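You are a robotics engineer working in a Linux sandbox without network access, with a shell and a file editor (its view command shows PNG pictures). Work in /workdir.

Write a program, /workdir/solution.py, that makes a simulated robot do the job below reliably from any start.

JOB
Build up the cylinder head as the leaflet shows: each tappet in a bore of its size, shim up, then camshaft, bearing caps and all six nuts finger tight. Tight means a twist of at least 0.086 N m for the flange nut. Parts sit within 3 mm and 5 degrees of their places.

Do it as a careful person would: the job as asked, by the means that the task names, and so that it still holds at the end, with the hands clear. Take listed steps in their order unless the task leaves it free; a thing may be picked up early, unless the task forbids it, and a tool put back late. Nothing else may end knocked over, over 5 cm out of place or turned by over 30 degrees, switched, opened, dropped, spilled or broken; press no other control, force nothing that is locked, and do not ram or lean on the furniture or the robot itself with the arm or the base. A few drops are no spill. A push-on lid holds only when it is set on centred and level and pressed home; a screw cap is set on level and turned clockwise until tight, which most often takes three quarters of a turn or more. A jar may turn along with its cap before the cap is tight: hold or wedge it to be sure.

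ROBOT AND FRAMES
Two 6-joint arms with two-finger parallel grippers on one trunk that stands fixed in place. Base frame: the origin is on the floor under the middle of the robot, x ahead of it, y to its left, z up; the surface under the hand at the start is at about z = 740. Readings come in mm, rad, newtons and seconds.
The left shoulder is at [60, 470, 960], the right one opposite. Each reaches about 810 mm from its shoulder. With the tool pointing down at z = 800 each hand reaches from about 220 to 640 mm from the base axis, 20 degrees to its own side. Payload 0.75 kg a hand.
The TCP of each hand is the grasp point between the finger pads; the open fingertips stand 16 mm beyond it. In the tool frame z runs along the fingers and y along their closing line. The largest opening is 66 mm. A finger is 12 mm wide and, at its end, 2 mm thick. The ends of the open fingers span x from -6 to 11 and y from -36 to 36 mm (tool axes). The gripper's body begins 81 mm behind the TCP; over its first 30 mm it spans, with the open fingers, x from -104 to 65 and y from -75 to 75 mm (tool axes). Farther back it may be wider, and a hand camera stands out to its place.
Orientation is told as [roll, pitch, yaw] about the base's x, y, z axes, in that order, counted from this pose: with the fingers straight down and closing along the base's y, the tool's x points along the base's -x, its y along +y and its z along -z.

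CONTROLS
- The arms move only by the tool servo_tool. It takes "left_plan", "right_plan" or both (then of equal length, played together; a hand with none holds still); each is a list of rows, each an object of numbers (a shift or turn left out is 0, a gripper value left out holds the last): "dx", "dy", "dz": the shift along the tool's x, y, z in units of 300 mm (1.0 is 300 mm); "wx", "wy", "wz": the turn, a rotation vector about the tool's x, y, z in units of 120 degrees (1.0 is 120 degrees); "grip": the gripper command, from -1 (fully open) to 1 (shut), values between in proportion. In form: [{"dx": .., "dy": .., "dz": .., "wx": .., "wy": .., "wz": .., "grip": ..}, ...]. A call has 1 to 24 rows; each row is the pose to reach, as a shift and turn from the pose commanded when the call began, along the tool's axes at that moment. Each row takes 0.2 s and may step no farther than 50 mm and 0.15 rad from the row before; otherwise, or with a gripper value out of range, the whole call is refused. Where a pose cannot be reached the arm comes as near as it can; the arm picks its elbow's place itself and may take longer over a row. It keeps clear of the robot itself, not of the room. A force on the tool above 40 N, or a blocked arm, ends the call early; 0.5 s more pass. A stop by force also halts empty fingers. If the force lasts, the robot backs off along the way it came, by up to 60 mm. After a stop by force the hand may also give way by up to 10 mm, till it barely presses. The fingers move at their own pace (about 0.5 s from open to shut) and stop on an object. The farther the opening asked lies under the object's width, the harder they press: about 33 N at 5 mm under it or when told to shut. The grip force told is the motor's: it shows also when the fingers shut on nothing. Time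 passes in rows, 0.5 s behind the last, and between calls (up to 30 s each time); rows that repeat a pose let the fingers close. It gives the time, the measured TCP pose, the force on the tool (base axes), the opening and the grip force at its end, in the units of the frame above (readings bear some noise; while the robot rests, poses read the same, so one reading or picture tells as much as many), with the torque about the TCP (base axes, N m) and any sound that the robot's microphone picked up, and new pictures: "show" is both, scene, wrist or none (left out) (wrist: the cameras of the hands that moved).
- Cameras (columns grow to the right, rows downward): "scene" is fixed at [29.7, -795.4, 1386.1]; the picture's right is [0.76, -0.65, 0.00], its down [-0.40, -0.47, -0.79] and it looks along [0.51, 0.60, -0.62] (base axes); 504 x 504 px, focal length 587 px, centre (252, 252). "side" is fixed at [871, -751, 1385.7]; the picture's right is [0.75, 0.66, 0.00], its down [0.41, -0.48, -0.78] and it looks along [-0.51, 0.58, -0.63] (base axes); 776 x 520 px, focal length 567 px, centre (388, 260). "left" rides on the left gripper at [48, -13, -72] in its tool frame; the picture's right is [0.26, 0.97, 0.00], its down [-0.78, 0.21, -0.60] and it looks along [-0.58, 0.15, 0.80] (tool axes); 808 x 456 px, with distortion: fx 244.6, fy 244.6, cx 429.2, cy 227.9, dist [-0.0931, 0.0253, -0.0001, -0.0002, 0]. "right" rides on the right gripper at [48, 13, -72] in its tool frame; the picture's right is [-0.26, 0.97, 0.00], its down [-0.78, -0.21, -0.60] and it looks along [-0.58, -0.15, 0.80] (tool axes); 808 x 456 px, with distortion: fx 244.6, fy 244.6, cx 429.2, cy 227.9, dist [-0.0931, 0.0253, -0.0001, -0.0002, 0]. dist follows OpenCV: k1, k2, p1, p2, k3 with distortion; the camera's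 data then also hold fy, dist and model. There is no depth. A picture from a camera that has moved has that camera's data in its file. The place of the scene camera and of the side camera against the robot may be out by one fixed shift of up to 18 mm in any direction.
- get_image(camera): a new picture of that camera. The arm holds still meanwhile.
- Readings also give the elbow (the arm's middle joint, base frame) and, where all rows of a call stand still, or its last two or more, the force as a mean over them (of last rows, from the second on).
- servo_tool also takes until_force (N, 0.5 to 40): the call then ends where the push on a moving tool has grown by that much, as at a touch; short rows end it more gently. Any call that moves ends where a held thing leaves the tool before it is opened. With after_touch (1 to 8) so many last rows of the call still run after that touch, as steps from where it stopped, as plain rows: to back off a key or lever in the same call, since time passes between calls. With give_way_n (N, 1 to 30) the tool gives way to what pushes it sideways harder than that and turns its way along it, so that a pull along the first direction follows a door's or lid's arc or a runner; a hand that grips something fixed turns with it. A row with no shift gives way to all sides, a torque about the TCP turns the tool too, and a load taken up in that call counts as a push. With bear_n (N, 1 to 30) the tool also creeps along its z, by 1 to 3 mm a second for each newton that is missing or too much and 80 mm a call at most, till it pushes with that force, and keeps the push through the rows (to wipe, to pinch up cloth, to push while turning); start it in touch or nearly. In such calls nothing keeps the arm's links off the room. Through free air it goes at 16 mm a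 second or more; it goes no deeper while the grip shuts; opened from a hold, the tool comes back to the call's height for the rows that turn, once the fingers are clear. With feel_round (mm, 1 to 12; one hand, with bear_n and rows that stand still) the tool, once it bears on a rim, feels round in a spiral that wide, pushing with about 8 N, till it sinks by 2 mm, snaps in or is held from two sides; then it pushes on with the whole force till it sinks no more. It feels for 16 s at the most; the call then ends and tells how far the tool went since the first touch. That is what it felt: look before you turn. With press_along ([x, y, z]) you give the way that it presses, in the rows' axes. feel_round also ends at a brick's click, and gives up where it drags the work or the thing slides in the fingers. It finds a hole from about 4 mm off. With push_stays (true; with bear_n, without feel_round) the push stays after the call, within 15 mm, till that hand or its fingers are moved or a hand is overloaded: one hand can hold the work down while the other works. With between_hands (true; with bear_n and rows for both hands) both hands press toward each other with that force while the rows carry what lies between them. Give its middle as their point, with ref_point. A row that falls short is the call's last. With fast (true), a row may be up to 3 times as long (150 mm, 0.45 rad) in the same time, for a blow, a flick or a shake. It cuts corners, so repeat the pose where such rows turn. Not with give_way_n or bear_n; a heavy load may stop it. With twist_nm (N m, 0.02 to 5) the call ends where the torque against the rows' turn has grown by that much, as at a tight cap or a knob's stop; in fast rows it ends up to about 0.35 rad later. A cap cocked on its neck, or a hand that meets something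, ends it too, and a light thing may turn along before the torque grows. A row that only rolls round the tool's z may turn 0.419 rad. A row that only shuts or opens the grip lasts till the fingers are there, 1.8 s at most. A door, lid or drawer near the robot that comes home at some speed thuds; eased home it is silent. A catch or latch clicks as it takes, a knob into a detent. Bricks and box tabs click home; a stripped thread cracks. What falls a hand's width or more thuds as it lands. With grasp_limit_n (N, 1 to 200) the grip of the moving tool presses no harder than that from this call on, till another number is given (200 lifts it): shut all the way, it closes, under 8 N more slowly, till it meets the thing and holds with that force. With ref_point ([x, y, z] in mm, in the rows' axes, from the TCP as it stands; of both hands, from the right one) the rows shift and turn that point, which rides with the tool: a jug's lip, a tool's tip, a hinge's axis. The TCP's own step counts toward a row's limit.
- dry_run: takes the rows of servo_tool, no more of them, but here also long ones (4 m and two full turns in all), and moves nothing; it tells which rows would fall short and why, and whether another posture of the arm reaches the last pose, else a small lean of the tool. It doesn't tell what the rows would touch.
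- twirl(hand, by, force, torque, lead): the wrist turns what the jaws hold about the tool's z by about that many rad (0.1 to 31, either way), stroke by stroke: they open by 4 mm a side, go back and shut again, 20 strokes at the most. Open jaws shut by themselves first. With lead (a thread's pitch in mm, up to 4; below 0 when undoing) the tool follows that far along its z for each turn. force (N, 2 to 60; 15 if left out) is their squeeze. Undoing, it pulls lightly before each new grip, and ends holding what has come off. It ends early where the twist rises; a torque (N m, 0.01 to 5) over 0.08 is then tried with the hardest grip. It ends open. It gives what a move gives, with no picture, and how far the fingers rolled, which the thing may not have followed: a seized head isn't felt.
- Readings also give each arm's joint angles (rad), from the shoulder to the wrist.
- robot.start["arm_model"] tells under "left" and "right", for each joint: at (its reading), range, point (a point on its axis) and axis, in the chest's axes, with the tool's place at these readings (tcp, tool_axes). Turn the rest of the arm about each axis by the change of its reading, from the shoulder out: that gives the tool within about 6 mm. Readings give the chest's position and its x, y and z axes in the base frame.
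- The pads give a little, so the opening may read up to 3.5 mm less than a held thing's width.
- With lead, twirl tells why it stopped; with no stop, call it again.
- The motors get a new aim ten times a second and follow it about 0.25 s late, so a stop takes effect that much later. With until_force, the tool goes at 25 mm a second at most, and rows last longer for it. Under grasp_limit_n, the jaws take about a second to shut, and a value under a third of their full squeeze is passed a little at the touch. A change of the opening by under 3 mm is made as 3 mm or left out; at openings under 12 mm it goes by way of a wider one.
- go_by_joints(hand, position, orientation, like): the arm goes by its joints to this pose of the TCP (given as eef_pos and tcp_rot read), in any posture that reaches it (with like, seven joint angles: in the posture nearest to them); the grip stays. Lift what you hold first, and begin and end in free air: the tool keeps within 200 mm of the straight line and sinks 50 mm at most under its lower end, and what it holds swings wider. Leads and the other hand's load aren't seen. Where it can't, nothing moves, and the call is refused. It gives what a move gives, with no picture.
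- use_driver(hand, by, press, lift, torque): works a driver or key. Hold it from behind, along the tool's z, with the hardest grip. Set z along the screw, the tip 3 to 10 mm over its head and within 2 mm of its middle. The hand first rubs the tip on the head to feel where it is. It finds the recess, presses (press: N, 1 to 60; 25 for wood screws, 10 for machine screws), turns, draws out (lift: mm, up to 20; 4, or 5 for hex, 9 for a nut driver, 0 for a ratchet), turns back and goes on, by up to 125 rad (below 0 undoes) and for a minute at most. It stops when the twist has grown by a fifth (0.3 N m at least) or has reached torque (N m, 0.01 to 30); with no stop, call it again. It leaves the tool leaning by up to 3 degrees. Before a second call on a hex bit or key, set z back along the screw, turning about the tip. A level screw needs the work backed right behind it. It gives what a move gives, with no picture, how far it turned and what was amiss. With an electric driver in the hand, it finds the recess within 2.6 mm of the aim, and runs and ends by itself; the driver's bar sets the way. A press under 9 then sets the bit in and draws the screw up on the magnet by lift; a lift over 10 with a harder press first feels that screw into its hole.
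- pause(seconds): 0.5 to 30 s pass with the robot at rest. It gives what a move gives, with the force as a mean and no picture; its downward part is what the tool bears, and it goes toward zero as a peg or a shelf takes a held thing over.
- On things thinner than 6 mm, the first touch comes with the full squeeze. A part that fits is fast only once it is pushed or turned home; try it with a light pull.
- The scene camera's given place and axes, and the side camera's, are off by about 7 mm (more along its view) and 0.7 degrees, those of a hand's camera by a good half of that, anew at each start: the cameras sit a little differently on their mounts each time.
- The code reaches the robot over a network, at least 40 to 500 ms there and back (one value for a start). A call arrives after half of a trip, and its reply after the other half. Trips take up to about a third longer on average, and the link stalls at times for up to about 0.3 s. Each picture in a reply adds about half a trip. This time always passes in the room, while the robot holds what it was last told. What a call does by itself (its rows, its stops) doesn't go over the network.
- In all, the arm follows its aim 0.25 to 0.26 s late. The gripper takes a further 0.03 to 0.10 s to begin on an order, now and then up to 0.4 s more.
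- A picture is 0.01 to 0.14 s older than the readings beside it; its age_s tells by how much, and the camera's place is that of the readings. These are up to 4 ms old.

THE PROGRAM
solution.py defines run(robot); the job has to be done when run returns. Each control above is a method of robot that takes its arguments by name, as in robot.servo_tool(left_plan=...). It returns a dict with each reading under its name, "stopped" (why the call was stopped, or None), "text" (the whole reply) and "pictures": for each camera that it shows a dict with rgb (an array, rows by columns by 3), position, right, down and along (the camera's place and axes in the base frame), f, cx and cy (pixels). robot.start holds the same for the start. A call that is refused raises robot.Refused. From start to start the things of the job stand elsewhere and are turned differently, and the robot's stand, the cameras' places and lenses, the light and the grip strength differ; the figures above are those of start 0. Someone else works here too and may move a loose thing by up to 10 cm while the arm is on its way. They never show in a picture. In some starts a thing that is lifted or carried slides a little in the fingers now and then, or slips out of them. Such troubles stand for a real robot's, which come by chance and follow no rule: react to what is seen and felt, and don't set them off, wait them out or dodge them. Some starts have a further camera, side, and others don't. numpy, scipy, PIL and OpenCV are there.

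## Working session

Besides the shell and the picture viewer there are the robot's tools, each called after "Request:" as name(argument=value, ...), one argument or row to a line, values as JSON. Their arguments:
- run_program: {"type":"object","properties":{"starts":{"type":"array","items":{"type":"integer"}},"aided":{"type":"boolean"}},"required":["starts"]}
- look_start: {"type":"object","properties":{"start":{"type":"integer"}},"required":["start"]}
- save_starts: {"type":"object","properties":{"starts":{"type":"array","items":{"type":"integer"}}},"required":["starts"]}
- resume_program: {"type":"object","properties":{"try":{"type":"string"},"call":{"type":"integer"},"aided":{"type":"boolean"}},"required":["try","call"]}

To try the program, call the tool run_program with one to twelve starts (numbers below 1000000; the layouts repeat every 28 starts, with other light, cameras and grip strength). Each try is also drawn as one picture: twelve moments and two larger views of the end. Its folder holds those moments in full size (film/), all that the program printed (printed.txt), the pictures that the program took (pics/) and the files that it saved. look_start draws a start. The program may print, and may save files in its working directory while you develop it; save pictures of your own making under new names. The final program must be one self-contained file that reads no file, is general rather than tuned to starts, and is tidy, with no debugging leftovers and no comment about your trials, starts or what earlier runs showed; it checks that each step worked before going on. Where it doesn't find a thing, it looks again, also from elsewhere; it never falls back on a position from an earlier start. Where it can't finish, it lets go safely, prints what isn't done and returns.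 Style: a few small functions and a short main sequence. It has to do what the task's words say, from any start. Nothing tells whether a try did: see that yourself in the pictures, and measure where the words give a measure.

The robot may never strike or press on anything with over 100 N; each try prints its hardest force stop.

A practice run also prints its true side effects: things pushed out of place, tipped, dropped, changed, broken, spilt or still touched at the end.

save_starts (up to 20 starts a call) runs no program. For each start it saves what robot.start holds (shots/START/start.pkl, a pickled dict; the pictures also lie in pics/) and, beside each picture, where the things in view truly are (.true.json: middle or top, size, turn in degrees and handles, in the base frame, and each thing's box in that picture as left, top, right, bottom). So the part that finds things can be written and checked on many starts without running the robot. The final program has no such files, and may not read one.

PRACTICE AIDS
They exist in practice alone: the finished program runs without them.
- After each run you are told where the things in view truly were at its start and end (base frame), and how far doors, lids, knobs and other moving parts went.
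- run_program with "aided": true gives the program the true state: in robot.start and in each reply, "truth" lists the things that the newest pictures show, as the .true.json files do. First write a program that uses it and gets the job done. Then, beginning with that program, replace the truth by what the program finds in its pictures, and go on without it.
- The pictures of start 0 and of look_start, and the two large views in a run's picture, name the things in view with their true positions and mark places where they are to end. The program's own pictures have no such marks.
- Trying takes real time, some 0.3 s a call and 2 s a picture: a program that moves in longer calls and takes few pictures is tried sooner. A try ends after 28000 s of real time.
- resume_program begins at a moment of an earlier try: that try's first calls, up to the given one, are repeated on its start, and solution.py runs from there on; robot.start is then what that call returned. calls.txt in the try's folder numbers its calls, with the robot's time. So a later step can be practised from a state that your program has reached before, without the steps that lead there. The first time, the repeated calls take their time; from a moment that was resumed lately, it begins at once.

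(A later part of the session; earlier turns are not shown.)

```bash
cd /workdir && cat src/5_parts.py src/6_plan.py
```

```text
# ---------------------------------------------------------------- parts

PAD = np.array([3.0, 0.0, 13.0])

Hold = namedtuple("Hold", "tool width cost")
Rest = namedtuple("Rest", "frame yaws step")
Seat = namedtuple("Seat", "kind frame")


class Kind(namedtuple("Kind", "name shape spins holds rolls rests entry aim leeway")):
    """A sort of part.

    spins: the turns that leave it as it is; holds: the ways to take it; rolls: more holds, to turn it over;
    rests: the ways it can lie, the usual one first. The rest are heights over its seat: where it enters
    its guide, where it is to be let go, and by how much it may fall short of that.
    """


class Part:
    def __init__(self, kind, frame):
        self.kind, self.frame, self.seat, self.moves = kind, frame, None, 0

    @property
    def middle(self):
        return carried(self.frame, self.kind.shape.middle)

    @property
    def fallen(self):
        return self.kind is not CAMSHAFT and bool(lean(self.frame) > 35 * DEG)

    def spread(self, usual):
        return LOOSE if self.kind is CAMSHAFT or usual is STANDING and lean(self.frame) > 4 * DEG else usual


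def pinches(width, lowest, azimuth=0.0, middle=0.0, cost=0.0, step=5):
    """Holds from above at all tilts, with the fingertips that far over the part's foot."""
    holds = []
    for tilt in np.arange(-40, 71, step):
        tool = shift(middle) @ pointing(azimuth, tilt * DEG) @ shift(-PAD)
        tool = raised(tool, lowest - carried(tool, [[7.8, 0, FINGERTIP], [-1.5, 0, FINGERTIP]])[:, 2].min())
        holds.append(Hold(tool, width, cost + abs(tilt) / 200 + max(abs(tilt) - 20, 0) / 50))
    return holds


def rolls(width, point, closing, cost=0.0):
    """Holds on a point of a part from all round a closing line, which is the y of that pose."""
    return [Hold(shift(point) @ closing @ pointing(0, tilt * DEG) @ shift(-PAD), width, cost)
            for tilt in range(0, 360, 10)]


def lobe_holds():
    """Holds on the lobe at the camshaft's balance point; with its nose slanting away from the hand it would slip."""
    holds = []
    for roll, azimuth, tilt in itertools.product(range(-180, 180, 10), (0, np.pi), range(-35, 36, 5)):
        askew = (roll + 30) * DEG
        ahead, behind = np.maximum(np.array([16.3, -16.3]) * np.cos(askew) + 7, 16.4)
        depth = np.clip(16.3 * np.sin(askew) + 2, 3.5, 7)
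        lobe = shift(BORE_SIDE * X) @ turn(roll * DEG * X) @ shift([0, (ahead - behind) / 2, -depth])
        if not 0.4 < np.sin(askew) < 0.7:
            holds.append(Hold(lobe @ pointing(azimuth, tilt * DEG) @ shift(-PAD), ahead + behind,
                              abs(tilt) / 75 + abs(np.sin(2 * askew)) / 2.5))
    return holds


def rest(height, axis, angle, yaws, step):
    """The part turned about a level axis and lifted till it just lies on a top."""
    return Rest(shift(height * Z) @ turn(angle * DEG * axis), np.radians(yaws), step)


def tappet(name, radius):
    holds = pinches(2 * radius, 16) + pinches(2 * radius, 20, cost=0.6)
    rests = [rest(0, X, 0, [0], 3), rest(radius, Y, 90, range(0, 360, 15), 3), rest(27, X, 180, [0], 3)]
    return Kind(name, tappet_shape(radius), spins(72), holds, rolls(2 * radius, 13.5 * Z, np.eye(4)), rests,
                BORE_DEPTH, 8, 3.5)


LARGE, SMALL = tappet("large tappet", 16.5), tappet("small tappet", 14)
CAMSHAFT = Kind("camshaft", camshaft_shape(), spins(1), lobe_holds(), [],
                [rest(height, X, 0, range(0, 180, 4), 6) for height in (38, 21)], 14, 1.5, 10)
CAP = Kind("bearing cap", cap_shape(), spins(2),
           sum((pinches(15.8, 10, np.pi / 2, -back * Y, back / 100) for back in (0, 12, 24)), []), [],
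           [rest(0, X, 0, range(0, 180, 12), 3.5)], 32.4, 2, 26)
NUT = Kind("flange nut", nut_shape(), spins(6), pinches(13, 3.2, SIXTH / 2), [],
           [rest(0, X, 0, [0, 20, 40], 2)], 12.4, 7, 2.5)
KINDS = LARGE, SMALL, CAMSHAFT, CAP, NUT

SEATS = ([Seat(LARGE, shift([saddle + BORE_SIDE, 0, -BORE_DEPTH])) for saddle in SADDLES]
         + [Seat(SMALL, shift([saddle - BORE_SIDE, 0, -BORE_DEPTH])) for saddle in SADDLES]
         + [Seat(CAMSHAFT, shift(SADDLE_TOP * Z))]
         + [Seat(CAP, shift([saddle, 0, SADDLE_TOP])) for saddle in SADDLES]
         + [Seat(NUT, shift([saddle, way * STUD_SIDE, SADDLE_TOP + 20])) for way in (-1, 1) for saddle in SADDLES])

# ---------------------------------------------------------------- planning

class Stop(namedtuple("Stop", "frame cost guided short", defaults=(0, 0, 0))):
    """A pose to let a part go in.

    guided: how far it has by then gone into its seat; short: how far over it the hand may begin to run out of room.
    """


Route = namedtuple("Route", "cost arm hold stops")


class Scene:
    """What is known of the bench, and which ways of moving a part it leaves free."""

    def __init__(self, arms, head):
        self.arms, self.head, self.cradle = arms, head, None
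        self.parts, self.first_places = [], []

    def things(self, without=None):
        leaflet = self.head @ shift([0, -200, BENCH - DECK]) @ turn(32 * DEG * X)
        fixtures = [(HEAD, self.head), (BEAM, np.eye(4)), (LEAFLET, leaflet)]
        fixtures += [(CRADLE, self.cradle)] * (self.cradle is not None)
        return fixtures + [(part.kind.shape, part.frame) for part in self.parts if part is not without]

    def missing(self, kind):
        return sum(seat.kind is kind for seat in SEATS) - sum(part.kind is kind for part in self.parts)

    def clearance(self, tools, points, without, enough):
        """For each pose, how near these points of the tool come to anything; the hand's body gets a margin."""
        spots = carried(tools, points).reshape(-1, 3)
        margins = np.tile(np.clip(-points[:, 2] / 8 - 4, 0, 12), len(tools))
        gaps = np.minimum(spots[:, 2] - BENCH + 1 - margins, enough)
        for shape, frame in self.things(without):
            corners, near = carried(frame, shape.skin), np.arange(len(spots))
            for axis in (2, 1, 0):
                low, high, values = corners[:, axis].min(), corners[:, axis].max(), spots[near, axis]
                near = near[(values > low - enough - 12) & (values < high + enough + 12)]
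            if len(near):
                distances = shape.distance(carried(inverse(frame), spots[near]))
                gaps[near] = np.minimum(gaps[near], distances - margins[near])
        return gaps.reshape(len(tools), -1).min(1)

    def leeway(self, arm, path):
        """How near the hand and its load come to anything on the way through these motor angles."""
        points = gripper_points(arm.opening, arm.opening)
        if arm.load:
            points = np.r_[points, carried(inverse(arm.grasp), arm.load.kind.shape.skin)]
        tools = np.array([links(arm.shoulder, motors + arm.offsets)[-1] for motors in path])
        return self.clearance(tools, points, arm.load, 20).min()

    def widest(self, tool, width, part, most=16):
        """How far the fingers may open round a part."""
        return next((opening for opening in np.minimum(width + np.arange(most, 7, -4), 66)
                     if self.clearance(tool[None], gripper_points(width, opening), part, 3)[0] > 1.5), width + 5)

    def effort(self, arm, tools, width, part, rise=40):
        """What it costs the arm to hold something that wide in each pose; a further move would cost 1."""
        room = np.minimum(arm.room(tools), arm.room(raised(tools, rise)))
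        steep = np.maximum(np.pi - lean(tools) - 50 * DEG, 0)
        strain = 3 * np.maximum(arm.motors_for(tools)[:, 1] - 0.8, 0) if part.kind is CAMSHAFT else 0
        ease, fits = np.zeros(len(tools)), (room > 0) & (steep < 25 * DEG)
        if fits.any():
            gap = self.clearance(tools[fits], gripper_points(width, width + 5), part, 2.8)
            ease[fits] = np.minimum(room[fits] / 0.15, (gap - 0.3) / 2.5)
        return np.where(ease > 0, 3 * (1 - ease) ** 2 + np.maximum(0.6 - room, 0) / 3 + steep + strain, np.inf)

    def efforts(self, arm, part, hold, stops):
        """The effort of a hold on the part at each of these stops, for each of the part's spins."""
        frames = np.array([raised(stop.frame, stop.short) for stop in stops])
        tools = frames[:, None] @ part.kind.spins @ hold.tool
        return self.effort(arm, tools.reshape(-1, 4, 4), hold.width, part).reshape(len(stops), -1)

    def goals(self, seat, cramped):
        """The stops at which a part may be let go at its seat; where it is cramped, also rolled or leaning."""
        frame, guided = raised(self.head @ seat.frame, seat.kind.aim), seat.kind.entry - seat.kind.aim
        ways = [(np.eye(4), 0, 0), (np.eye(4), 0.4, 2.5)]
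        if seat.kind is NUT:
            ways = [(spin, 0, 0) for spin in spins(36)[:6]]
        elif seat.kind is CAMSHAFT and cramped:
            ways += [(turn(roll * DEG * X), 0.8 + 1.5 * bool(roll) + abs(roll) / 25, 5) for roll in range(-180, 180, 10)]
        elif seat.kind is not CAP and cramped:
            ways += [(turn(way * DEG * Z) @ turn(tilt * DEG * Y), tilt / 3, 2.5)
                     for tilt in (4, 7, 10) for way in range(30, 151, 30)]
        return [Stop(frame @ way, cost, guided, short) for way, cost, short in ways]

    def relays(self, part):
        """Poses in which a part can be put down, to be taken again in another way."""
        kind = part.kind
        firsts = [frame for other, frame in self.first_places if other is kind]
        if kind is CAMSHAFT:
            return firsts
        spots = [frame[:3, 3] for frame in firsts]
        if kind is not CAP:
            spots += [carried(self.head, [along, side, 0]) for along in (-126, -46, 46, 126) for side in (-33, 33)]
        if kind in (CAP, NUT) and self.cradle is not None:
            spots += [carried(self.cradle, along * X) for along in (-46, -23, 0)]
        others = [other.middle for other in self.parts if other is not part and not other.seat]
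        spots = [spot for spot in spots if all(length(spot - other) > 40 for other in others)]
        frames = [upright(spot, yaw * DEG) for spot in spots for yaw in range(0, 360 // len(kind.spins), 10)]
        for spot, lying, yaw in itertools.product(spots[:part.fallen], kind.rests[1:], range(0, 360, 20)):
            frame = upright(spot, yaw * DEG) @ lying.frame
            frames.append(shift((spot - carried(frame, kind.shape.middle)) * [1, 1, 0]) @ frame)
        return frames

    def route(self, part, stops):
        """The cheapest way over these stops: its cost, its first arm and hold, and what it costs from each stop on."""
        takes = list(itertools.product(self.arms, part.kind.holds + part.kind.rolls * part.fallen))
        efforts = np.array([self.efforts(arm, part, hold, [Stop(part.frame), *stops]).min(1) for arm, hold in takes])
        costs, final = np.transpose([(stop.cost, stop.guided) for stop in stops])
        for _ in range(5):
            totals = efforts + (efforts[:, 1:] + costs).min(1, keepdims=True) + [[hold.cost + 1] for _, hold in takes]
            costs = np.where(final, costs, totals[:, 1:].min(0))
        stops = [stop._replace(cost=cost) for stop, cost in zip(stops, costs)]
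        return Route(totals[:, 0].min(), *takes[totals[:, 0].argmin()], stops)

    def plan(self, part, seat, thorough=False):
        """The route straight to the seat if that is easy, or else the best by way of relays."""
        route = self.route(part, self.goals(seat, False))
        if thorough or route.cost > 2.2:
            route = self.route(part, self.goals(seat, True) + [Stop(frame, np.inf) for frame in self.relays(part)])
        trace("PLAN", part.kind.name, part.frame[:3, 3], route.arm.side, float(route.cost), "tilt", tilt_of(route.hold)) #D
        return route

    def choose_stop(self, arm, part, hold, stops):
        """Of these stops and their spins, the best for an arm that holds the part so."""
        costs = self.efforts(arm, part, hold, stops) + [[stop.cost] for stop in stops]
        if costs.min() == np.inf:
            raise Trouble(f"no room for the hand with the {part.kind.name}")
        index, spin = np.unravel_index(costs.argmin(), costs.shape)
        return stops[index]._replace(frame=stops[index].frame @ part.kind.spins[spin])

    def plan_strokes(self, nut):
        """The arm, the hold and the azimuth at which a clockwise sixth of a turn begins."""
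        choices = []
        for arm, hold in itertools.product(self.arms, pinches(18, 3.2, SIXTH / 2, step=2.5)):
            efforts = [self.effort(arm, shift(nut.frame[:3, 3] - drop * Z) @ spins(72) @ hold.tool, hold.width, nut, 0)
                       for drop in (0, NUT.aim)]
            costs = hold.cost + np.max([np.roll(efforts, back, 1) for back in range(13)], axis=(0, 1))
            choices.append((costs.min(), arm, hold, costs.argmin() * 5 * DEG))
        cost, *choice = min(choices, key=lambda choice: choice[0])
        trace("strokes cost", float(cost)) #D
        if cost == np.inf:
            raise Trouble("no room to turn the nut")
        return choice
```

```bash
cd /workdir && cat src/7_job.py
```

```text
# ---------------------------------------------------------------- the job

BENCH_MIDDLE = np.array([500.0, -40.0, DECK])
CAMSHAFT_WEIGHT, THREAD_PITCH = 13.0, 1.25


def find_head(view, centre, span, yaws):
    frames = [upright(centre, yaw) for yaw in yaws]
    match = sweep(view, HEAD, frames, span, 6, [0.1, 0.1, 0.1, 40, 40, 40], 4)[0]
    trace("find_head", match[:2], match.frame[:3, 3]) #D
    return match.frame if match.share > 0.5 and match.count > 120 else None


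def find_camshaft(view, frames):
    """Sweeps for the camshaft; as its lobes repeat, one way of lining them up has to match clearly best."""
    shifts = [shift(along * X) for along in (-52, -40, -12, 0, 12, 40, 52)]
    turns = [turn(roll * DEG * X) for roll in range(0, 360, 20)]
    repeats = [shift(92 * step * X) @ turn(120 * step * DEG * X) @ spin for step in (-1, 0, 1) for spin in spins(2)]
    first = sweep(view, CAMSHAFT.shape, frames, 270, 6, STANDING, 12)[0]
    for moves in (shifts, turns, repeats, turns, repeats):
        if first.count < 55:
            return []
        matches = [fit([(view, CAMSHAFT.shape)], first.frame @ move, [0.3, 0.1, 0.1, 8, 8, 8]) for move in moves]
        *_, second, first = sorted(matches, key=lambda match: match.evidence)
    return [first] if first.evidence > second.evidence + 6 else []


def calibrate_arm(arm, arms, gauge):
    """Finds the head, and learns from several sights of it how the arm's readings err."""
    for along in (0, 120, -120):
        arm.swing(arm.vantage(BENCH_MIDDLE + along * Y, 330))
        seen = find_head(arm.view(), BENCH_MIDDLE + along * Y, 200, np.arange(66, 115, 6) * DEG)
        if seen is not None:
            break
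    else:
        raise Trouble("the cylinder head was not found")
    gauge = gauge or Gauge(arms, upright([*seen[:2, 3], DECK], heading(seen)))
    gauge.add(arm, seen)
    for along, distance, *angles in ((0, 230, 45, 0, 0), (60, 200, 35, 35, 0), (-60, 200, 35, -35, 0),
                                     (60, 210, 5, 0, 50), (-60, 210, 5, 0, -50)):
        arm.swing(arm.vantage(carried(gauge.head, [along, 0, 30]), distance, *np.radians(angles)))
        seen = find_head(arm.view(), gauge.head[:3, 3], 24, [heading(gauge.head)])
        if seen is not None:
            trace("before", deviation(gauge.head, seen)) #D
            gauge.add(arm, seen)
    trace("offsets", np.degrees(arm.offsets), gauge.head[:3, 3], np.degrees(heading(gauge.head))) #D
    arm.swing(arm.parking)
    return gauge


class Job:
    def __init__(self, robot):
        self.arms = Arm(robot, "left"), Arm(robot, "right")
        self.scene, self.last_seen = Scene(self.arms, upright(BENCH_MIDDLE, 90 * DEG)), {}
        self.lost, self.empty_spots = set(), []
        self.drift = np.eye(4)

    def calibrate(self):
        gauge = None
        for arm in self.arms:
            arm.jump(arm.parking)
            arm.find_mount()
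        for arm in self.arms:
            gauge = calibrate_arm(arm, self.arms, gauge)
        self.scene.head = gauge.head
        beside = [330, 60, -60], [330, 20, -60], [20, 165, -60], [-330, 0, -60], [-330, 60, -60]
        self.last_seen = {kind.name: carried(gauge.head, offset) for kind, offset in zip(KINDS, beside)}

    # ------------------------------------------------------------ moving

    def park(self, arm):
        if length(arm.tool[:3, 3] - arm.parking[:3, 3]) > 60:
            self.cross(arm, arm.parking)

    def travel(self, arm, tool):
        self.park(self.arms[arm is self.arms[0]])
        self.drift = np.eye(4)
        self.cross(arm, tool)

    def cross(self, arm, tool):
        """Rises as far as the things on the way need, swings across and comes down to the pose."""
        reach = EASY_REACH if arm.weight else FULL_REACH
        for height in range(780, 1060, 20):
            start, end = (arm.drawn_in(raised(end, max(height - end[2, 3], 0)), reach) for end in (arm.tool, tool))
            if self.scene.leeway(arm, [arm.motors_for(start), *arm.arc(start, end)]) > 18:
                break
        trace("cross", arm.side, height, tool[:3, 3], level=1) #D
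        if height > arm.tool[2, 3]:
            arm.slide(start, 12)
        arm.swing(end)
        if height > tool[2, 3]:
            arm.slide(tool, 10)

    def hoist(self, arm, tool):
        """Where the shoulder is too weak to rise as far as this pose needs, lifts with the hand folded in."""
        if arm.motors_for(tool)[1] < arm.motors[1] - 0.04 and arm.torques(arm.motors)[1] > SHOULDER_LIFTS:
            arm.slide(raised(arm.tool, 50))
            ways = [arm.folding(aside, slope, arm.motors_for(raised(tool, 80))[1])
                    for aside in np.arange(-6, 7) * 0.15 for slope in np.arange(8, 16) * 0.05]
            ways = [way for way in ways if self.scene.leeway(arm, way) > 10]
            if not ways:
                raise Trouble(f"no room to lift the {arm.load.kind.name}")
            arm.follow(min(ways, key=lambda way: arm.torques(way[-32])[1]))

    def recover(self):
        """Gets the arms going again after a stop, and notes a part that has left the fingers."""
        for arm in self.arms:
            if arm.load and arm.opening < arm.hold.width - 6:
                self.forget(arm.load)
                arm.load, arm.weight = None, 0.0
            if arm.astray:
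                arm.slide(raised(arm.tool, 40 + arm.weight), 8)
                with contextlib.suppress(Trouble):
                    arm.jump(arm.drawn_in(arm.tool, EASY_REACH))

    # ------------------------------------------------------------ looking

    def look(self, arm):
        view = arm.view()
        view.blinds += self.scene.things()
        return view

    def forget(self, part):
        trace("LOST", part.kind.name, part.frame[:3, 3], versus(part)) #D
        self.scene.parts.remove(part)
        self.last_seen[part.kind.name] = part.middle
        self.lost.add(part.kind.name)

    def note(self, view, kind, match):
        """Takes a match for a part of this sort, if it is sure and not in line with one that is known."""
        part, eye = Part(kind, match.frame), view.camera[:3, 3]
        share, count = (0.53, 140) if kind is CAMSHAFT else (0.75, 44)
        share += 0.07 * sum(length(part.middle - spot) < 10 for spot in self.empty_spots)
        known = any(length(np.cross(other.middle - eye, unit(part.middle - eye))) < 14 for other in self.scene.parts)
        if match.share > share and match.count > count and not known and self.scene.missing(kind):
            self.scene.parts.append(part)
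            if kind.name not in self.lost:
                self.scene.first_places.append((kind, part.frame))
            if kind is CAMSHAFT and self.scene.cradle is None and abs(part.frame[2, 3] - PLATE - 28) < 7:
                self.scene.cradle = upright([*part.frame[:2, 3], PLATE], heading(part.frame))
            trace("found", kind.name, match[:2], to_six(match.frame) * [57, 57, 57, 1, 1, 1], versus(part)) #D

    def survey(self, view, centre):
        """Adds what stands round this point and is not known yet; a part that was lost may lie in any way."""
        for kind in KINDS:
            lost = kind.name in self.lost
            levels = [BENCH + 1] + [self.scene.head[2, 3]] * lost
            for lying, level in itertools.product(kind.rests if lost or kind is CAMSHAFT else kind.rests[:1], levels):
                frames = [upright([*centre, level], yaw) @ lying.frame for yaw in lying.yaws]
                if self.scene.missing(kind):
                    for match in (find_camshaft(view, frames) if kind is CAMSHAFT else
                                  sweep(view, kind.shape, frames, 150, lying.step, STANDING, 12)):
                        if -18 < match.frame[2, 3] - frames[0][2, 3] < 14 or kind is CAMSHAFT:
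                            self.note(view, kind, match)

    def search(self, kind, views):
        """Looks over the bench, from where the parts of this sort are likeliest, until all are known."""
        offsets = sorted(itertools.product(range(-330, 331, 110), range(-900, 901, 180)), key=length)
        centres = [centre for centre in self.last_seen[kind.name][:2] + offsets
                   if 200 < centre[0] < self.scene.head[0, 3] + 230 and abs(centre[1]) < 620]
        for centre in centres[:views]:
            if not self.scene.missing(kind):
                return
            arm = self.arms[int(centre[1] < 0)]
            self.travel(arm, arm.vantage(np.r_[centre, BENCH + 15], 255, 10 * DEG))
            if arm.opening < 60:
                arm.grip(66)
            view = self.look(arm)
            keep("survey", view, arm, self, centre=centre) #D
            self.survey(view, centre)

    def locate(self, arm, part):
        """Finds a loose part again, close to where it was last seen."""
        view, before = self.look(arm), part.frame
        match = refind(view, part.kind.shape, [before], part.spread(STANDING))
        trace("locate", match[:2], deviation(part.frame, match.frame)) #D
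        keep("locate", view, arm, self, part=part, match=match) #D
        if match.share < (0.3 if part.kind is CAMSHAFT else 0.45) or match.count < 15:
            self.forget(part)
            self.empty_spots.append(part.middle)
            raise Trouble(f"the {part.kind.name} is not where it was")
        part.frame = match.frame
        if apart(before, part.frame)[0] > 10 * DEG:
            raise Trouble(f"the {part.kind.name} has turned")

    def find_drift(self, view):
        """Notes the small motion from where the head is known to be to where this picture has it."""
        head = self.scene.head
        pivot = shift(carried(inverse(head), view.camera[:3, 3] + 100 * view.camera[:3, 2]))
        match = fit([(view, HEAD)], self.drift @ head, [0.01, 0.01, 0.01, 2, 2, 2], pivot=pivot)
        trace("head", match[:2], deviation(self.scene.head, match.frame)) #D
        if match.count > 40 and match.share > 0.4:
            self.drift = match.frame @ inverse(head)

    def check_load(self, arm, by_head=False):
        """Finds how the part lies in the fingers, and where the head is; a part that has slid needs a new plan."""
        part, view = arm.load, self.look(arm)
        match = find_in_hand(view, part.kind.shape, part.frame, part.spread(IN_HAND), arm.grasp @ shift(PAD))
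        trace("in hand", match[:2], deviation(arm.hold.tool @ shift(PAD), inverse(match.frame) @ arm.tool @ shift(PAD)), "w", arm.opening, "lean", np.degrees(lean(match.frame)), versus(part)) #D
        keep("hand", view, arm, self, part=part, match=match) #D
        if match.share > 0.3:
            part.frame, arm.grasp = match.frame, inverse(match.frame) @ arm.tool
        if np.any(apart(arm.hold.tool @ shift(PAD), arm.grasp @ shift(PAD)) > [7 * DEG, 4]):
            arm.hold = arm.hold._replace(tool=arm.grasp)
            raise Trouble(f"the {part.kind.name} has slid in the fingers")
        if by_head:
            self.find_drift(view)

    def inspect(self, arm, part, home):
        """Finds a part that was let go; gives how far over its home it sits, or infinity if it is not in line."""
        view = self.look(arm)
        self.find_drift(view)
        match = refind(view, part.kind.shape, [part.frame, self.drift @ home], part.spread(SEATED))
        part.frame = inverse(self.drift) @ match.frame
        error = to_six(inverse(home) @ part.frame)
        trace("inspect", match[:2], error * [57, 57, 57, 1, 1, 1], versus(part)) #D
        keep("inspect", view, arm, self, part=part, match=match) #D
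        if match.share < 0.3:
            self.forget(part)
            raise Trouble(f"the {part.kind.name} is gone")
        in_line = length(error[3:5]) < 2.5 and length(error[:2]) < (14 if part.kind is CAMSHAFT else 5) * DEG
        return error[5] if in_line else np.inf

    # ------------------------------------------------------------ handling

    def take(self, arm, part, hold):
        part.frame = self.scene.choose_stop(arm, part, hold, [Stop(part.frame)]).frame
        self.travel(arm, raised(part.frame @ hold.tool, 45))
        arm.grip(self.scene.widest(arm.tool, hold.width, part, 28))
        self.locate(arm, part)
        arm.grip(self.scene.widest(part.frame @ hold.tool, hold.width, part))
        arm.slide(raised(part.frame @ hold.tool, 10))
        self.locate(arm, part)
        arm.centre(part.frame @ hold.tool, PAD, 1.0)
        arm.lower(part.frame @ hold.tool, PAD)
        arm.centre(part.frame @ hold.tool, PAD, 1.5)
        self.locate(arm, part)
        error = to_six(shift(-PAD) @ inverse(arm.tool) @ part.frame @ hold.tool @ shift(PAD))
        trace("grasp error", error * [57, 57, 57, 1, 1, 1], versus(part)) #D
        if length(error[3:]) > 4:
            raise Trouble(f"the fingers missed the {part.kind.name}")
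        arm.grip(0, 3)
        trace("shut", arm.opening, hold.width) #D
        if not -3.5 < arm.opening - hold.width < 2.5:
            arm.let_go(hold.width + 8)
            raise Trouble(f"the fingers did not close on the {part.kind.name}")
        arm.grasp = hold.tool @ shift(PAD) @ inverse(from_six(error * [0, 1, 0, 1, 0, 1])) @ shift(-PAD)
        arm.load, arm.hold = part, hold

    def lift(self, arm):
        arm.weight = CAMSHAFT_WEIGHT * (arm.load.kind is CAMSHAFT)
        for rise in (1, 35)[not arm.weight:]:
            arm.slide(raised(arm.tool, rise))
        self.check_load(arm)

    def put(self, arm, stop):
        """Sets the held part down at a stop and lets go; if it doesn't go in, it tries a little to each side."""
        part, by_head = arm.load, stop.frame[2, 3] > DECK - 25
        self.hoist(arm, stop.frame @ arm.grasp)
        self.travel(arm, raised(stop.frame @ arm.grasp, stop.guided + 25))
        self.check_load(arm, by_head)
        for aside in np.r_[[0 * X], spins(3)[:, :3, 0]]:
            frame = shift(aside) @ stop.frame
            arm.slide(raised(self.drift @ frame @ arm.grasp, stop.guided + 8), 4)
            for within in (1.2, 0.6) if stop.guided else (1.2,):
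                self.check_load(arm, by_head)
                tool, foot = self.drift @ frame @ arm.grasp, inverse(arm.grasp)[:3, 3]
                arm.centre(raised(tool, stop.guided + 3), foot, within)
            arm.lower(raised(tool, 0 if stop.guided else -2), foot, stop.guided)
            self.check_load(arm, by_head)
            trace("lowered", deviation(self.drift @ stop.frame, part.frame)) #D
            if part.frame[2, 3] - (self.drift @ frame)[2, 3] < (part.kind.leeway if stop.guided else 5):
                return self.release(arm)
        raise Trouble(f"the {part.kind.name} would not go down")

    def roll(self, arm, stop):
        """Turns the camshaft where it lies in its saddles."""
        axis = [*arm.load.frame[:2, 3], stop.frame[2, 3] - CAMSHAFT.aim]
        arm.slide(pose(stop.frame[:3, :3], axis) @ arm.grasp)
        self.release(arm)

    def release(self, arm):
        arm.let_go(self.scene.widest(arm.tool, arm.opening + 1, arm.load))
        arm.slide(raised(arm.tool, 35))

    def transfer(self, seat):
        """Makes the next move that brings a part nearer to its seat."""
        home, arm = self.scene.head @ seat.frame, next((arm for arm in self.arms if arm.load), None)
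        part = arm.load if arm else self.next_part(seat)
        route = self.scene.plan(part, seat, bool(arm))
        bedded = part.kind is CAMSHAFT and np.all(np.abs(carried(inverse(home), part.frame[:3, 3])) < [2.5, 5, 8])
        if not arm:
            arm = route.arm
            if route.cost == np.inf:
                self.forget(part)
                raise Trouble(f"no way to bring the {part.kind.name} to its place")
            self.take(arm, part, route.hold)
            if not bedded:
                self.lift(arm)
        stop = self.scene.choose_stop(arm, part, arm.hold, route.stops)
        trace("STOP", "roll" if bedded and not arm.weight else "seat" if stop.guided else "relay", stop.frame[:3, 3], "lean", np.degrees(lean(stop.frame)), stop.short, "hand", 180 - np.degrees(lean(stop.frame @ arm.hold.tool))) #D
        if bedded and not arm.weight:
            self.roll(arm, stop)
        else:
            self.put(arm, stop)
        part.frame, part.moves = pose(stop.frame[:3, :3], part.frame[:3, 3]), part.moves + 1
        if stop.guided and self.sits(arm, part, seat):
            part.seat = seat

    def sits(self, arm, part, seat):
        """Whether a part is down in its seat, or a nut on its thread; the camshaft is rolled true while a hand can."""
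        home = self.scene.head @ seat.frame
        home = pose((part.frame if part.kind in (CAP, NUT) else home)[:3, :3], home[:3, 3])
        if self.inspect(arm, part, home) > (NUT.entry - 2 if part.kind is NUT else 2.5):
            return False
        return not (part.kind is CAMSHAFT and lean(part.frame) > 3.5 * DEG and part.moves < 6
                    and self.scene.route(part, self.scene.goals(seat, False)).cost < np.inf)

    def next_part(self, seat):
        """The loose part for this seat: the one that is on its way, or else the nearest."""
        where = (self.scene.head @ seat.frame)[:3, 3]
        for views in (4, 60):
            self.search(seat.kind, views)
            loose = [part for part in self.scene.parts if part.kind is seat.kind and not part.seat]
            if loose:
                return min(loose, key=lambda part: length(part.middle - where) + 1000 * (not part.moves))
        raise Missing(f"no further {seat.kind.name} was found")

    def fill(self, seat):
        """Moves parts until one sits in this seat, and tightens it if it is a nut."""
        for _ in range(8):
            part = next((part for part in self.scene.parts if part.seat is seat), None)
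            if part:
                return self.tighten(part) if part.kind is NUT else None
            self.transfer(seat)
        raise Trouble(f"the {seat.kind.name} does not sit right")

    def tighten(self, nut):
        """Runs a nut down in strokes of a sixth of a turn, until it stays and forces the fingers apart."""
        arm, hold, azimuth = self.scene.plan_strokes(nut)
        home = self.scene.head @ nut.seat.frame
        arm.grip(24)
        self.travel(arm, upright(nut.frame[:3, 3] + 28 * Z, azimuth - SIXTH / 2) @ hold.tool)
        height = np.clip(self.inspect(arm, nut, pose(nut.frame[:3, :3], home[:3, 3])), 0, NUT.entry)
        foot, angle = upright((self.drift @ home)[:3, 3], azimuth), (azimuth - heading(nut.frame)) % SIXTH
        trace("TIGHTEN", arm.side, tilt_of(hold), np.degrees(azimuth), np.degrees(angle), float(height)) #D
        arm.slide(foot @ upright(height * Z, -angle) @ hold.tool, 4)
        arm.grip(0)
        arm.follow(arm.stroke(raised(foot, height), hold.tool, angle, SIXTH))
        trim = 0.0
        for _ in range(60):
            tight = arm.ratchet(raised(foot, height + trim), hold.tool, height < 1.2)
            trim = np.clip(trim + ((foot @ hold.tool)[2, 3] + height - arm.tool[2, 3]) / 3, -3, 3)
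            height = max(height - THREAD_PITCH / 6, 0)
            if tight:
                break
        arm.let_go(24)
        arm.slide(raised(arm.tool, 30))
        nut.frame = upright(foot[:3, 3], heading(arm.tool))
        if not (self.inspect(arm, nut, upright(home[:3, 3], heading(arm.tool))) < 2 and tight):
            raise Trouble("the flange nut is not tight")

    # ------------------------------------------------------------ persisting

    def persist(self, tries, step, *arguments):
        """Does a step, and begins it again when it goes wrong."""
        for left in reversed(range(tries)):
            try:
                self.recover()
                return step(*arguments)
            except Trouble as trouble:
                trace("TROUBLE", trouble) #D
                self.troubled(trouble) #D
                if isinstance(trouble, Missing) or not left:
                    raise

    def withdraw(self, arm):
        """Puts down what the hand still holds and takes it out of the way."""
        if arm.load:
            stops = [Stop(frame) for frame in self.scene.relays(arm.load)]
            self.put(arm, self.scene.choose_stop(arm, arm.load, arm.hold, stops))
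        arm.grip(min(arm.opening + 8, 66))
        self.park(arm)


def run(robot):
    robot = Spy(robot) #D
    job, undone = Job(robot), list(SEATS)
    try:
        job.persist(3, job.calibrate)
        for kind in KINDS:
            job.persist(3, job.search, kind, 8)
        save(job, "found") #D
        for seat in SEATS:
            job.persist(15, job.fill, seat)
            del undone[0]
            save(job, "seat%d" % (15 - len(undone))) #D
    except Trouble as trouble:
        print(f"Stopped: {trouble}. Not done:", ", ".join(seat.kind.name for seat in undone))
    for arm in job.arms:
        with contextlib.suppress(Trouble):
            job.persist(3, job.withdraw, arm)
    trace("END", len(undone)) #D
```

```bash
cd /workdir && ls dev tmp | head -150 | tr '\n' ' ' && cat dev/build.py dev/go.sh dev/res.sh dev/st.sh dev/tb.sh dev/br.sh dev/dt.sh dev/y2.py && ls /tmp/store | tr '\n' ' '; df -h /tmp /workdir | cat
```

```text
dev: __pycache__ base.py br.sh build.py bundle.py cal1.py cal2.py core.py dbg.py dt.sh ed.py f1.py f2.py f3.py fall.py feas.py fingerfit.py geo.py go.sh h1.py headfit.py ins.py j1.py j2.py kin.py lab.py layouts.py m1.py m10.py m2.py m3.py m4.py m5.py m6.py m7.py m8.py m9.py mosaic.py n1.py p1.py p2.py p3.py p4.py p5.py p6.py p7.py py q1.py qs.py res.sh sheet.py st.sh tb.sh tr.sh vis.py vw.py w1.py w2.py w3.py w4.py w5.py x1.py x2.py x3.py x4.py x5.py x6.py x7.py x8.py x9.py xarm.py y1.py y2.py y3.py y4.py y5.py y6.py y7.py zoom.py  tmp: 5_job_old.py a.png a.py a.txt b.png b.txt ba0.py c.png cal1.pkl camP.pkl camV.pkl d1.py e.py e1.py exp.py g1.py h1.py headpar.pkl key.pkl layouts.pkl layouts2.pkl p1a.txt p1b.txt pa.txt pb.txt src_024 src_027 src_031 t.py t1.py tr.py v1.py v2.py v3.py v4.py z.png z1.png import sys,glob,re
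# build.py final | dev [experiment.py]
mode=sys.argv[1]
src=''.join(open(f).read() for f in sorted(glob.glob('/workdir/src/[0-9]*.py')))
if mode=='final':
    src=''.join(l for l in src.splitlines(True) if not l.rstrip().endswith('#D'))
    src=re.sub(r'\n{4,}','\n\n\n',src).rstrip()+'\n'
    open('/workdir/solution.py','w').write(src)
else:
    src+='\n'+open('/workdir/dev/dbg.py').read()
    open('/workdir/dev/core.py','w').write(src)
    if len(sys.argv)>2: open('/workdir/solution.py','w').write(src+'\n'+open(sys.argv[2]).read())
cd /workdir; cat dev/lab.py dev/$1 > tmp/exp.py; python3 dev/build.py dev tmp/exp.py; python3 -m py_compile solution.py && echo built
# sh res.sh FOLDER STATE first last most calls [extra.py]
cat > /workdir/dev/y4.py <<F
_STATE.update(most=$5,last=$6)
def run(robot):
    robot=Spy(robot);job=load(robot,'/workdir/runs/$1/$2.pkl')
    try:
        for i in range($3,$4):
            job.persist(15,job.fill,SEATS[i]);save(job,'seat%d'%i)
    except (Trouble,SystemExit) as t: trace('END',t)
F
[ -n "$7" ] && cat /workdir/dev/$7 >> /workdir/dev/y4.py
sh /workdir/dev/go.sh y4.py; grep "SAVED $2 " /workdir/runs/$1/trace.txt
cd /workdir/runs; for d in $1*; do ls $d/views*.pkl >/dev/null 2>&1 && mkdir -p /tmp/store/$d && cp -u $d/*.pkl $d/trace.txt /tmp/store/$d/; done; du -sh /tmp/store
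for d in /workdir/runs/$1*; do echo "== $(basename $d)"; grep -E "TROUBLE|SAVED|END|sound" $d/trace.txt | sed 's/^\[\([0-9]*\) [^]]*\]/\1/; s/stopped in row.*hand): //; s/; the commanded.*//; s/ (the readings.*//; s/TROUBLE the //; s/SAVED seat\([0-9]*\) .*/#\1/; s/SAVED found.*/#f/' | awk '/#/{printf "%s ",$2; next} {printf "[%s] ",$0} END{print ""}'; done
# brief trace: sh br.sh RUN from to [extra-exclude]
sh /workdir/dev/tr.sh $1 "^[0-9]* *(send|before|find_head|cross|centre|lower |cradle|locate|in hand|head |shut|mount|offsets|SAVED|grasp|found${4:+|$4})" 400 | awk -v a=${2:-0} -v b=${3:-99999} '$1>=a && $1<=b' | sed 's/TRUE \[\([^]]*\)\] yaw [^ ]* tilt \([^ ]*\) off.*/T[\1] \2/; s/\.0\([],]\)/\1/g; s/stopped in row.*hand): //; s/; the commanded.*//' | cut -c1-120
# detailed trace: sh dt.sh RUN from to [exclude]
sh /workdir/dev/tr.sh $1 "${4:-xxxx}" 400 | awk -v a=$2 -v b=$3 '$1>=a && $1<=b' | sed 's/  */ /g; s/send \(.\)[a-z]* /\1/; s/\.0\([],]\)/\1/g; s/stopped in row.*hand): //; s/; the commanded.*//; s/, / /g' | cut -c1-135
_STATE.update(most=10,last=1900)
009_start17 009_start19 009_start7 012_start0 012_start24 012_start27 013_start24 015_start24 016_start24 021_start24 024_start4 025_start1 026_start1 026_start21 026_start23 026_start25 026_start4 026_start9 027_start1 028_start29 028_start32 028_start39 028_start40 028_start47 028_start49 032_start31 032_start35 032_start50 033_start30 033_start37 033_start45 log030.pkl log031.pkl Filesystem      Size  Used Avail Use% Mounted on
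/dev/vda        252G  4.5G   77G   6% /
/dev/vda        252G  4.5G   77G   6% /
```

```bash
cd /workdir && cat dev/fall.py dev/n1.py dev/vw.py dev/sheet.py; ls dev/*.py | wc -l
```

```text
from core import *
RUNS=('032_start31','032_start35','032_start50','033_start30','033_start37','033_start45')
def views(run):
    V=[v for v in kept('/tmp/store/'+run) if v.info['tag']=='survey'][-18:]
    T={}
    for v in V:
        v.blinds=v.blinds[:2]
        for t in v.info['truth']:
            if t['name'] in KIND and not any(length(np.subtract(t['centre'],c))<6 for c in T): T[tuple(t['centre'])]=t
    return V,list(T.values())
if __name__=='__main__':
  ims=[]
  for run in RUNS[3:]:
    V,T=views(run)
    for t in T:
        if t['tilt']>5 and t['name']!='camshaft':
            c=np.array(t['centre']);S=[v for v in V if v.shows(c+12*np.r_[np.eye(3),-np.eye(3)]).all()]
            S.sort(key=lambda v:length(v.camera[:3,3]-c))
            for v in S[:2]:
                r=int({'f':17,'b':45}.get(t['name'][0],32)*245/carried(inverse(v.camera),c)[2])
                im=cv2.resize(cv2.getRectSubPix(v.rgb,(2*r,2*r),tuple(v.pixels(c)))[...,::-1],(150,150),interpolation=cv2.INTER_CUBIC);cv2.putText(im,'%s %d'%(run[-2:],t['tilt']),(2,12),0,.4,(0,255,255));ims.append((t['name'],im))
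  ims=[i for n,i in sorted(ims,key=lambda x:x[0])]
  while len(ims)%10: ims.append(0*ims[0])
  cv2.imwrite('/workdir/tmp/z.png',np.vstack([np.hstack(ims[i:i+10]) for i in range(0,len(ims),10)]))
from core import *
import re,pickle,os
def brass(rgb): return np.minimum(brightness(rgb),1.5*(rgb[...,0]-rgb[...,2]))
def mix(a): return lambda rgb:a*brass(rgb)+(1-a)*warmth(rgb)
def nut(colour,sides=6,fl=12,R=7.7,T=1.3,A=6.66,H=4.08):
    shape = Shape(colour)
    shape.rod((T+.5) * Z, 12 * Z, 6.6,1,(sides,0,0),[A/np.cos(SIXTH/2)*s[:3,1] for s in spins(6)])
    shape.rod(0*Z,T*Z,R,1,(0,fl,0))
    shape.ring(12 * Z, H, -1, 30)
    for side in range(6):
        out, along = turn(side * 60 * DEG * Z)[:3, :2].T
        shape.line(A * out - 3.2 * along + 12 * Z, A * out + 3.2 * along + 12 * Z, -out, Z, 1, 5)
    return shape
def data():
    D=[]
    for run in ('028_start32','028_start40','028_start47','028_start49'):
        T=open('/tmp/store/%s/trace.txt'%run).read()
        low={int(m[1]) for m in re.finditer(r'\[(\d+) [^\]]*\] lowered \[\S+ \S+ \S+ \S+ \S+ (\S+)\]',T) if float(m[2])<2.5}
        for v in kept('/tmp/store/'+run,500,9999):
            d=v.info
            if d['kind']!='flange nut' or not(d['tag']=='inspect' or d['tag']=='hand' and d['call'] in low): continue
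            v.blinds=[b for b in v.blinds if b[0] is not NUT.shape]
            j=Job.__new__(Job);j.scene=Scene([],d['head']);j.drift=np.eye(4);j.find_drift(v);j.find_drift(v)
            home=min(((j.drift@d['head']@s.frame) for s in SEATS[10:]),key=lambda f:length(f[:3,3]-d['frame'][:3,3]))
            t=min((t for t in d['truth'] if t['name']=='flange nut'),key=lambda t:length(t['centre']-home[:3,3]));h=t['centre'][2]-868
            G=home@upright(h*Z,heading(d['frame'])-heading(home))
            D.append((run[-2:],d['tag'],d['call'],v,G))
    return D
def test(D,name,S,verbose=0):
    E=[]
    for run,tag,call,v,G in D:
        m=fit([(v,S)],G,[.01,.01,.1,8,8,8],(4,3,2,2,2,2));los=unit(G[:3,3]-v.camera[:3,3]);e=m.frame[:3,3]-G[:3,3]
        E.append((tag=='hand',np.degrees(np.arccos(-los[2])),e@los,length(e-(e@los)*los),m.share,int(run)));v.cache={}
    E=np.array(E,float);o=name
    for k in (E[:,0]==1,E[:,0]==0):
        for g in (E[:,1]<50,E[:,1]>=50): o+=' | n%d depth %.1f+-%.1f sh %.2f'%((k&g).sum(),E[k&g,2].mean(),E[k&g,2].std(),E[k&g,4].mean())
    print(o)
    if verbose: print(E[np.lexsort(E.T[[1,0]])])
if __name__=='__main__':
    D=data();test(D,'old',NUT.shape)
    for a in (0,.3,.5,.7,1):
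        test(D,'%.1f top'%a,nut(mix(a),0,0));test(D,'%.1f sid'%a,nut(mix(a),6,0));test(D,'%.1f all'%a,nut(mix(a)))
import sys
from core import *
# vw.py RUN calls... : full hand views with head + part overlay
run=sys.argv[1];calls=list(map(int,sys.argv[2:]));ims=[]
for v in kept('/tmp/store/'+run,min(calls),max(calls)):
    d=v.info
    if d['call'] in calls:
        im=drawn(v,[(KIND[d['kind']].shape,d['frame'])] if d['kind'] else [],1);cv2.putText(im,'%s %d'%(d['tag'],d['call']),(5,15),0,.5,(0,255,255));ims.append(im)
        S=Scene([],d['head']);P=gripper_points(d['opening'],d['opening']);W=carried(d['tool'],P);g=HEAD.distance(carried(inverse(d['head']),W));k=g.argmin()
        print(d['call'],'gap to head',g[k].round(1),'tool pt',P[k].round(1),'head pt',carried(inverse(d['head']),W[k]).round(1))
if len(ims)%2 and len(ims)>1: ims.append(ims[0]*0)
cv2.imwrite('/workdir/tmp/z.png',np.vstack([np.hstack(ims[i:i+2]) for i in range(0,len(ims),2)]))
import sys,glob; sys.path.insert(0,'/workdir/dev')
from core import *
def sheet(run,calls,out,k=3,half=70,draw=True):
    ims=[]
    for v in kept('/tmp/store/'+run,min(calls),max(calls)):
        d=v.info
        if d['call'] in calls and d['kind']:
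            K=KIND[d['kind']];F=d['frame']
            im=drawn(v,[(K.shape,F)] if draw else [],k,(carried(F,(K.shape.low+K.shape.high)/2),half));cv2.putText(im,'%s %d'%(d['tag'],d['call']),(5,15),0,.5,(0,255,255));ims.append(im)
    while len(ims)%3: ims.append(ims[0]*0)
    cv2.imwrite(out,np.vstack([np.hstack(ims[i:i+3]) for i in range(0,len(ims),3)]))
if __name__=='__main__': sheet(sys.argv[1],eval(sys.argv[2]),'/workdir/tmp/z.png',*map(eval,sys.argv[3:]))
70
```

```bash
cd /workdir && cat dev/dbg.py dev/lab.py dev/y7.py dev/ed.py dev/py
```

```text
import pickle as _pickle, time as _time, os as _os
np.set_printoptions(precision=2, suppress=True, linewidth=250)
_LOG = open("trace.txt", "w") if _os.path.exists("solution.py") and "runs" in _os.getcwd() else None
_STATE = dict(calls=0, t0=_time.time(), time=0, pics=0)
def _plain(x):
    if isinstance(x, (float, np.floating)): return round(float(x), 2)
    if isinstance(x, np.integer): return int(x)
    if isinstance(x, np.ndarray): return "[" + " ".join("%g" % round(float(v), 1) for v in x.ravel()) + "]"
    if isinstance(x, (tuple, list)): return type(x)(_plain(v) for v in x) if type(x) in (tuple, list) else x
    return x
def trace(*a, level=0):
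    if _LOG:
        print(f"[{_STATE['calls']} {_STATE['time']:.0f}s c{_time.process_time():.0f}]" + "  " * level, *[_plain(x) for x in a], file=_LOG, flush=True)
class Spy:
    def __init__(s, robot): s.robot, s.start, s.Refused, s.truth = robot, robot.start, robot.Refused, robot.start.get("truth")
    def __getattr__(s, name):
        if _STATE["calls"] > _STATE.get("last", 1e9) + 100: raise SystemExit("too many calls")
        def call(**kw):
            r = getattr(s.robot, name)(**kw); _STATE["calls"] += 1; _STATE["time"] = r.get("time", _STATE["time"])
            if r.get("truth"): s.truth = _STATE["truth"] = r["truth"]
            if r.get("pictures"): _STATE["pics"] = _STATE["calls"]
            if any("reach" in k for k in r): trace("!! reach", [k for k in r if "reach" in k])
            if r.get("stopped"): trace("!! stopped", r["stopped"])
            if "sound" in r.get("text", "") or "heard" in r.get("text", ""): trace("!! sound", [l for l in r["text"].split("\n") if "sound" in l or "heard" in l])
            return r
        return call
def deviation(a, b): return (to_six(inverse(a) @ b) * [57.3, 57.3, 57.3, 1, 1, 1]).round(1)
def tilt_of(h): return round(np.degrees(np.arctan2(-h.tool[2,0],-h.tool[2,2])))
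def versus(part):
    c = carried(part.frame, (part.kind.shape.low + part.kind.shape.high) / 2)
    t = [t for t in _STATE.get("truth") or [] if t["name"] == part.kind.name]
    if not t: return ""
    t = min(t, key=lambda t: length(t["centre"] - c))
    return "TRUE %s yaw %s tilt %s off %s" % (t["centre"], t["yaw"], t["tilt"], (c - t["centre"]).round(1))
def keep(tag, view, arm, job, part=None, match=None, **more):
    d = dict(tag=tag, call=_STATE["calls"], jpg=cv2.imencode(".png", view.rgb)[1], camera=view.camera, focal=view.focal, centre=view.centre, lens=view.lens,
             tool=arm.tool, opening=arm.opening, side=arm.side, head=job.scene.head, cradle=job.scene.cradle, parts=[(KINDS.index(p.kind) if 0 else p.kind.name, p.frame) for p in job.scene.parts],
             kind=part and part.kind.name, guess=part and part.frame, frame=match and match.frame, truth=_STATE.get("truth"), more=more)
    with open("views%02d.pkl" % (_STATE["calls"] // 150), "ab") as f: _pickle.dump(d, f)
def kept(folder, lo=0, hi=9999):
    import glob
    out = []
    for name in sorted(glob.glob(folder + "/views*.pkl")):
      with open(name, "rb") as f:
        while True:
            try: d = _pickle.load(f)
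            except EOFError: break
            if not lo <= d.get("call", 0) <= hi: continue
            v = View(dict(rgb=cv2.imdecode(d["jpg"], 1), f=d["focal"][0], fy=d["focal"][1], cx=d["centre"][0] + .5, cy=d["centre"][1] + .5, dist=d["lens"]), d["camera"])
            if "tool" in d: v.blinds = [(finger_shape(d["opening"]), d["tool"])]
            if "parts" in d: v.blinds += [(HEAD, d["head"])] + [(KIND[n].shape, F) for n, F in d["parts"]]
            v.info = d; out.append(v)
    return out
def drawn(view, items, k=1, box=None):
    im = cv2.resize(view.rgb[..., ::-1], None, fx=k, fy=k, interpolation=cv2.INTER_CUBIC)
    for shape, frame in items:
        for p in view.edges(shape, frame)[1]:
            cv2.circle(im, tuple((((p + .5) * k - .5) * 16).round().astype(int).tolist()), 12 if k < 2 else 20, (255, 0, 255), -1, cv2.LINE_AA, 4)
    if box is not None:
        c = np.clip(view.pixels(np.array(box[0], float)), box[1], view.size - box[1]); x0, y0 = ((c - box[1]) * k).astype(int); n = int(2 * box[1] * k)
        im = im[y0:y0 + n, x0:x0 + n].copy()
    return im
KIND = {k.name: k for k in KINDS}
def save(job, name):
    d = dict(arms=[{k: getattr(a, k) for k in ("offsets", "command", "mount", "astray")} for a in job.arms], head=job.scene.head, cradle=job.scene.cradle, job={k: getattr(job, k) for k in ("last_seen", "lost")}, firsts=[(k.name, f) for k, f in job.scene.first_places],
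             parts=[{**vars(p), "kind": p.kind.name, "seat": next((i for i, s in enumerate(SEATS) if s is p.seat), None)} for p in job.scene.parts], calls=_STATE["calls"])
    _pickle.dump(d, open("%s.pkl" % name, "wb")); trace("SAVED", name, _STATE["calls"])
def load(robot, path):
    d = _pickle.load(open(path, "rb"))
    robot.start.setdefault("pictures", {})
    for s in ("left", "right"): robot.start["pictures"].setdefault(s, dict(right=X, down=Y, along=Z, position=Z))
    job = Job(robot); arms = job.arms; _STATE["calls"] = d["calls"]
    for a, v in zip(arms, d["arms"]): vars(a).update(v)
    job.scene.head = d["head"]; job.scene.cradle = d["cradle"]; vars(job).update(d["job"]); job.scene.first_places = [(KIND[k], f) for k, f in d["firsts"]]
    for v in d["parts"]:
        p = Part(KIND[v["kind"]], v["frame"]); vars(p).update({**v, "kind": p.kind, "seat": None if v["seat"] is None else SEATS[v["seat"]]}); job.scene.parts.append(p)
    return job
def _troubled(job, trouble):
    _STATE["troubles"] = _STATE.get("troubles", 0) + 1
    r = job.arms[0].robot.get_image(camera="scene")
    if _STATE["troubles"] > _STATE.get("most", 12) or _STATE["calls"] > _STATE.get("last", 2000): raise SystemExit("too many troubles")
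Job.troubled = _troubled
def things(truth, name):
    return sorted({tuple(t["centre"]): t for t in truth if name in t["name"]}.values(), key=lambda t: t["centre"])
_STATE.update(most=30,last=1900)
def topple(job,part,steps,k):
    kind=part.kind;arm=job.arms[int(part.frame[1,3]<0)]
    holds=sorted(kind.holds,key=lambda h:abs(tilt_of(h)-50)+h.cost)
    hold=next(h for h in holds if job.scene.efforts(arm,part,h,[Stop(part.frame)]).min()<1.5)
    job.take(arm,part,hold);arm.slide(raised(arm.tool,25+12*steps))
    about=lambda T,t:T@shift(PAD)@turn(t*DEG*Y)@shift(-PAD);T=arm.tool;path=[]
    for t in range(0,{1:75,2:120}[steps],5):
        if arm.room(about(T,t))<0 or job.scene.leeway(arm,[arm.motors_for(about(T,t))])<5: break
        path.append(about(T,t))
    trace('TOPPLE',kind.name,tilt_of(hold),t)
    if path: arm.follow(arm.motors_for(np.array(path)))
    arm.let_go(60);arm.slide(arm.drawn_in(raised(arm.tool,45)))
def run(robot):
    robot=Spy(robot);job=Job(robot);job.persist(3,job.calibrate)
    for kind in KINDS: job.persist(3,job.search,kind,8)
    done=[]
    for kind,steps in ((LARGE,(1,)),(SMALL,(1,2)),(CAP,(1,2,1)),(NUT,(1,2,2,2,2))):
        for k,(part,s) in enumerate(zip([p for p in job.scene.parts if p.kind is kind],steps)):
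            try: job.recover();topple(job,part,s,k)
            except Trouble as t: trace('TROUBLE',t)
            done.append(part)
    for p in done:
        if p in job.scene.parts: job.forget(p)
    for kind in (LARGE,CAP,NUT):
        c=np.mean([f[:3,3] for k,f in job.scene.first_places if k is kind or kind is LARGE and k is SMALL],0);arm=job.arms[int(c[1]<0)]
        for off,d,tilt,sw in ((0*X,255,10,0),(-90*X,255,10,0),(90*Y,255,10,0),(0*X,170,30,0),(40*Y,150,10,40),(-40*Y,150,10,-40)):
            try:
                job.travel(arm,arm.vantage(c+off+15*Z,d,tilt*DEG,sw*DEG))
                if arm.opening<60: arm.grip(66)
                keep('survey',job.look(arm),arm,job,centre=(c+off)[:2])
            except Trouble as t: trace('TROUBLE',t);job.recover()
    for a in job.arms: job.park(a)
    save(job,'fallen')
def sub(f,a,b):
    import glob
    f=glob.glob('/workdir/src/%s_*.py'%f)[0] if isinstance(f,int) else f
    s=open(f).read(); assert s.count(a)==1,(f,s.count(a),a); open(f,'w').write(s.replace(a,b))
def cut(f,start,end,b):
    import glob
    f=glob.glob('/workdir/src/%s_*.py'%f)[0] if isinstance(f,int) else f
    s=open(f).read(); assert s.count(start)==1,(f,s.count(start),start); i=s.index(start); j=s.index(end,i+1) if end else len(s); open(f,'w').write(s[:i]+b+s[j:])
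#!/bin/sh
cd /workdir/dev; PYTHONPATH=/workdir/dev:$PYTHONPATH exec python3 "$@"
```

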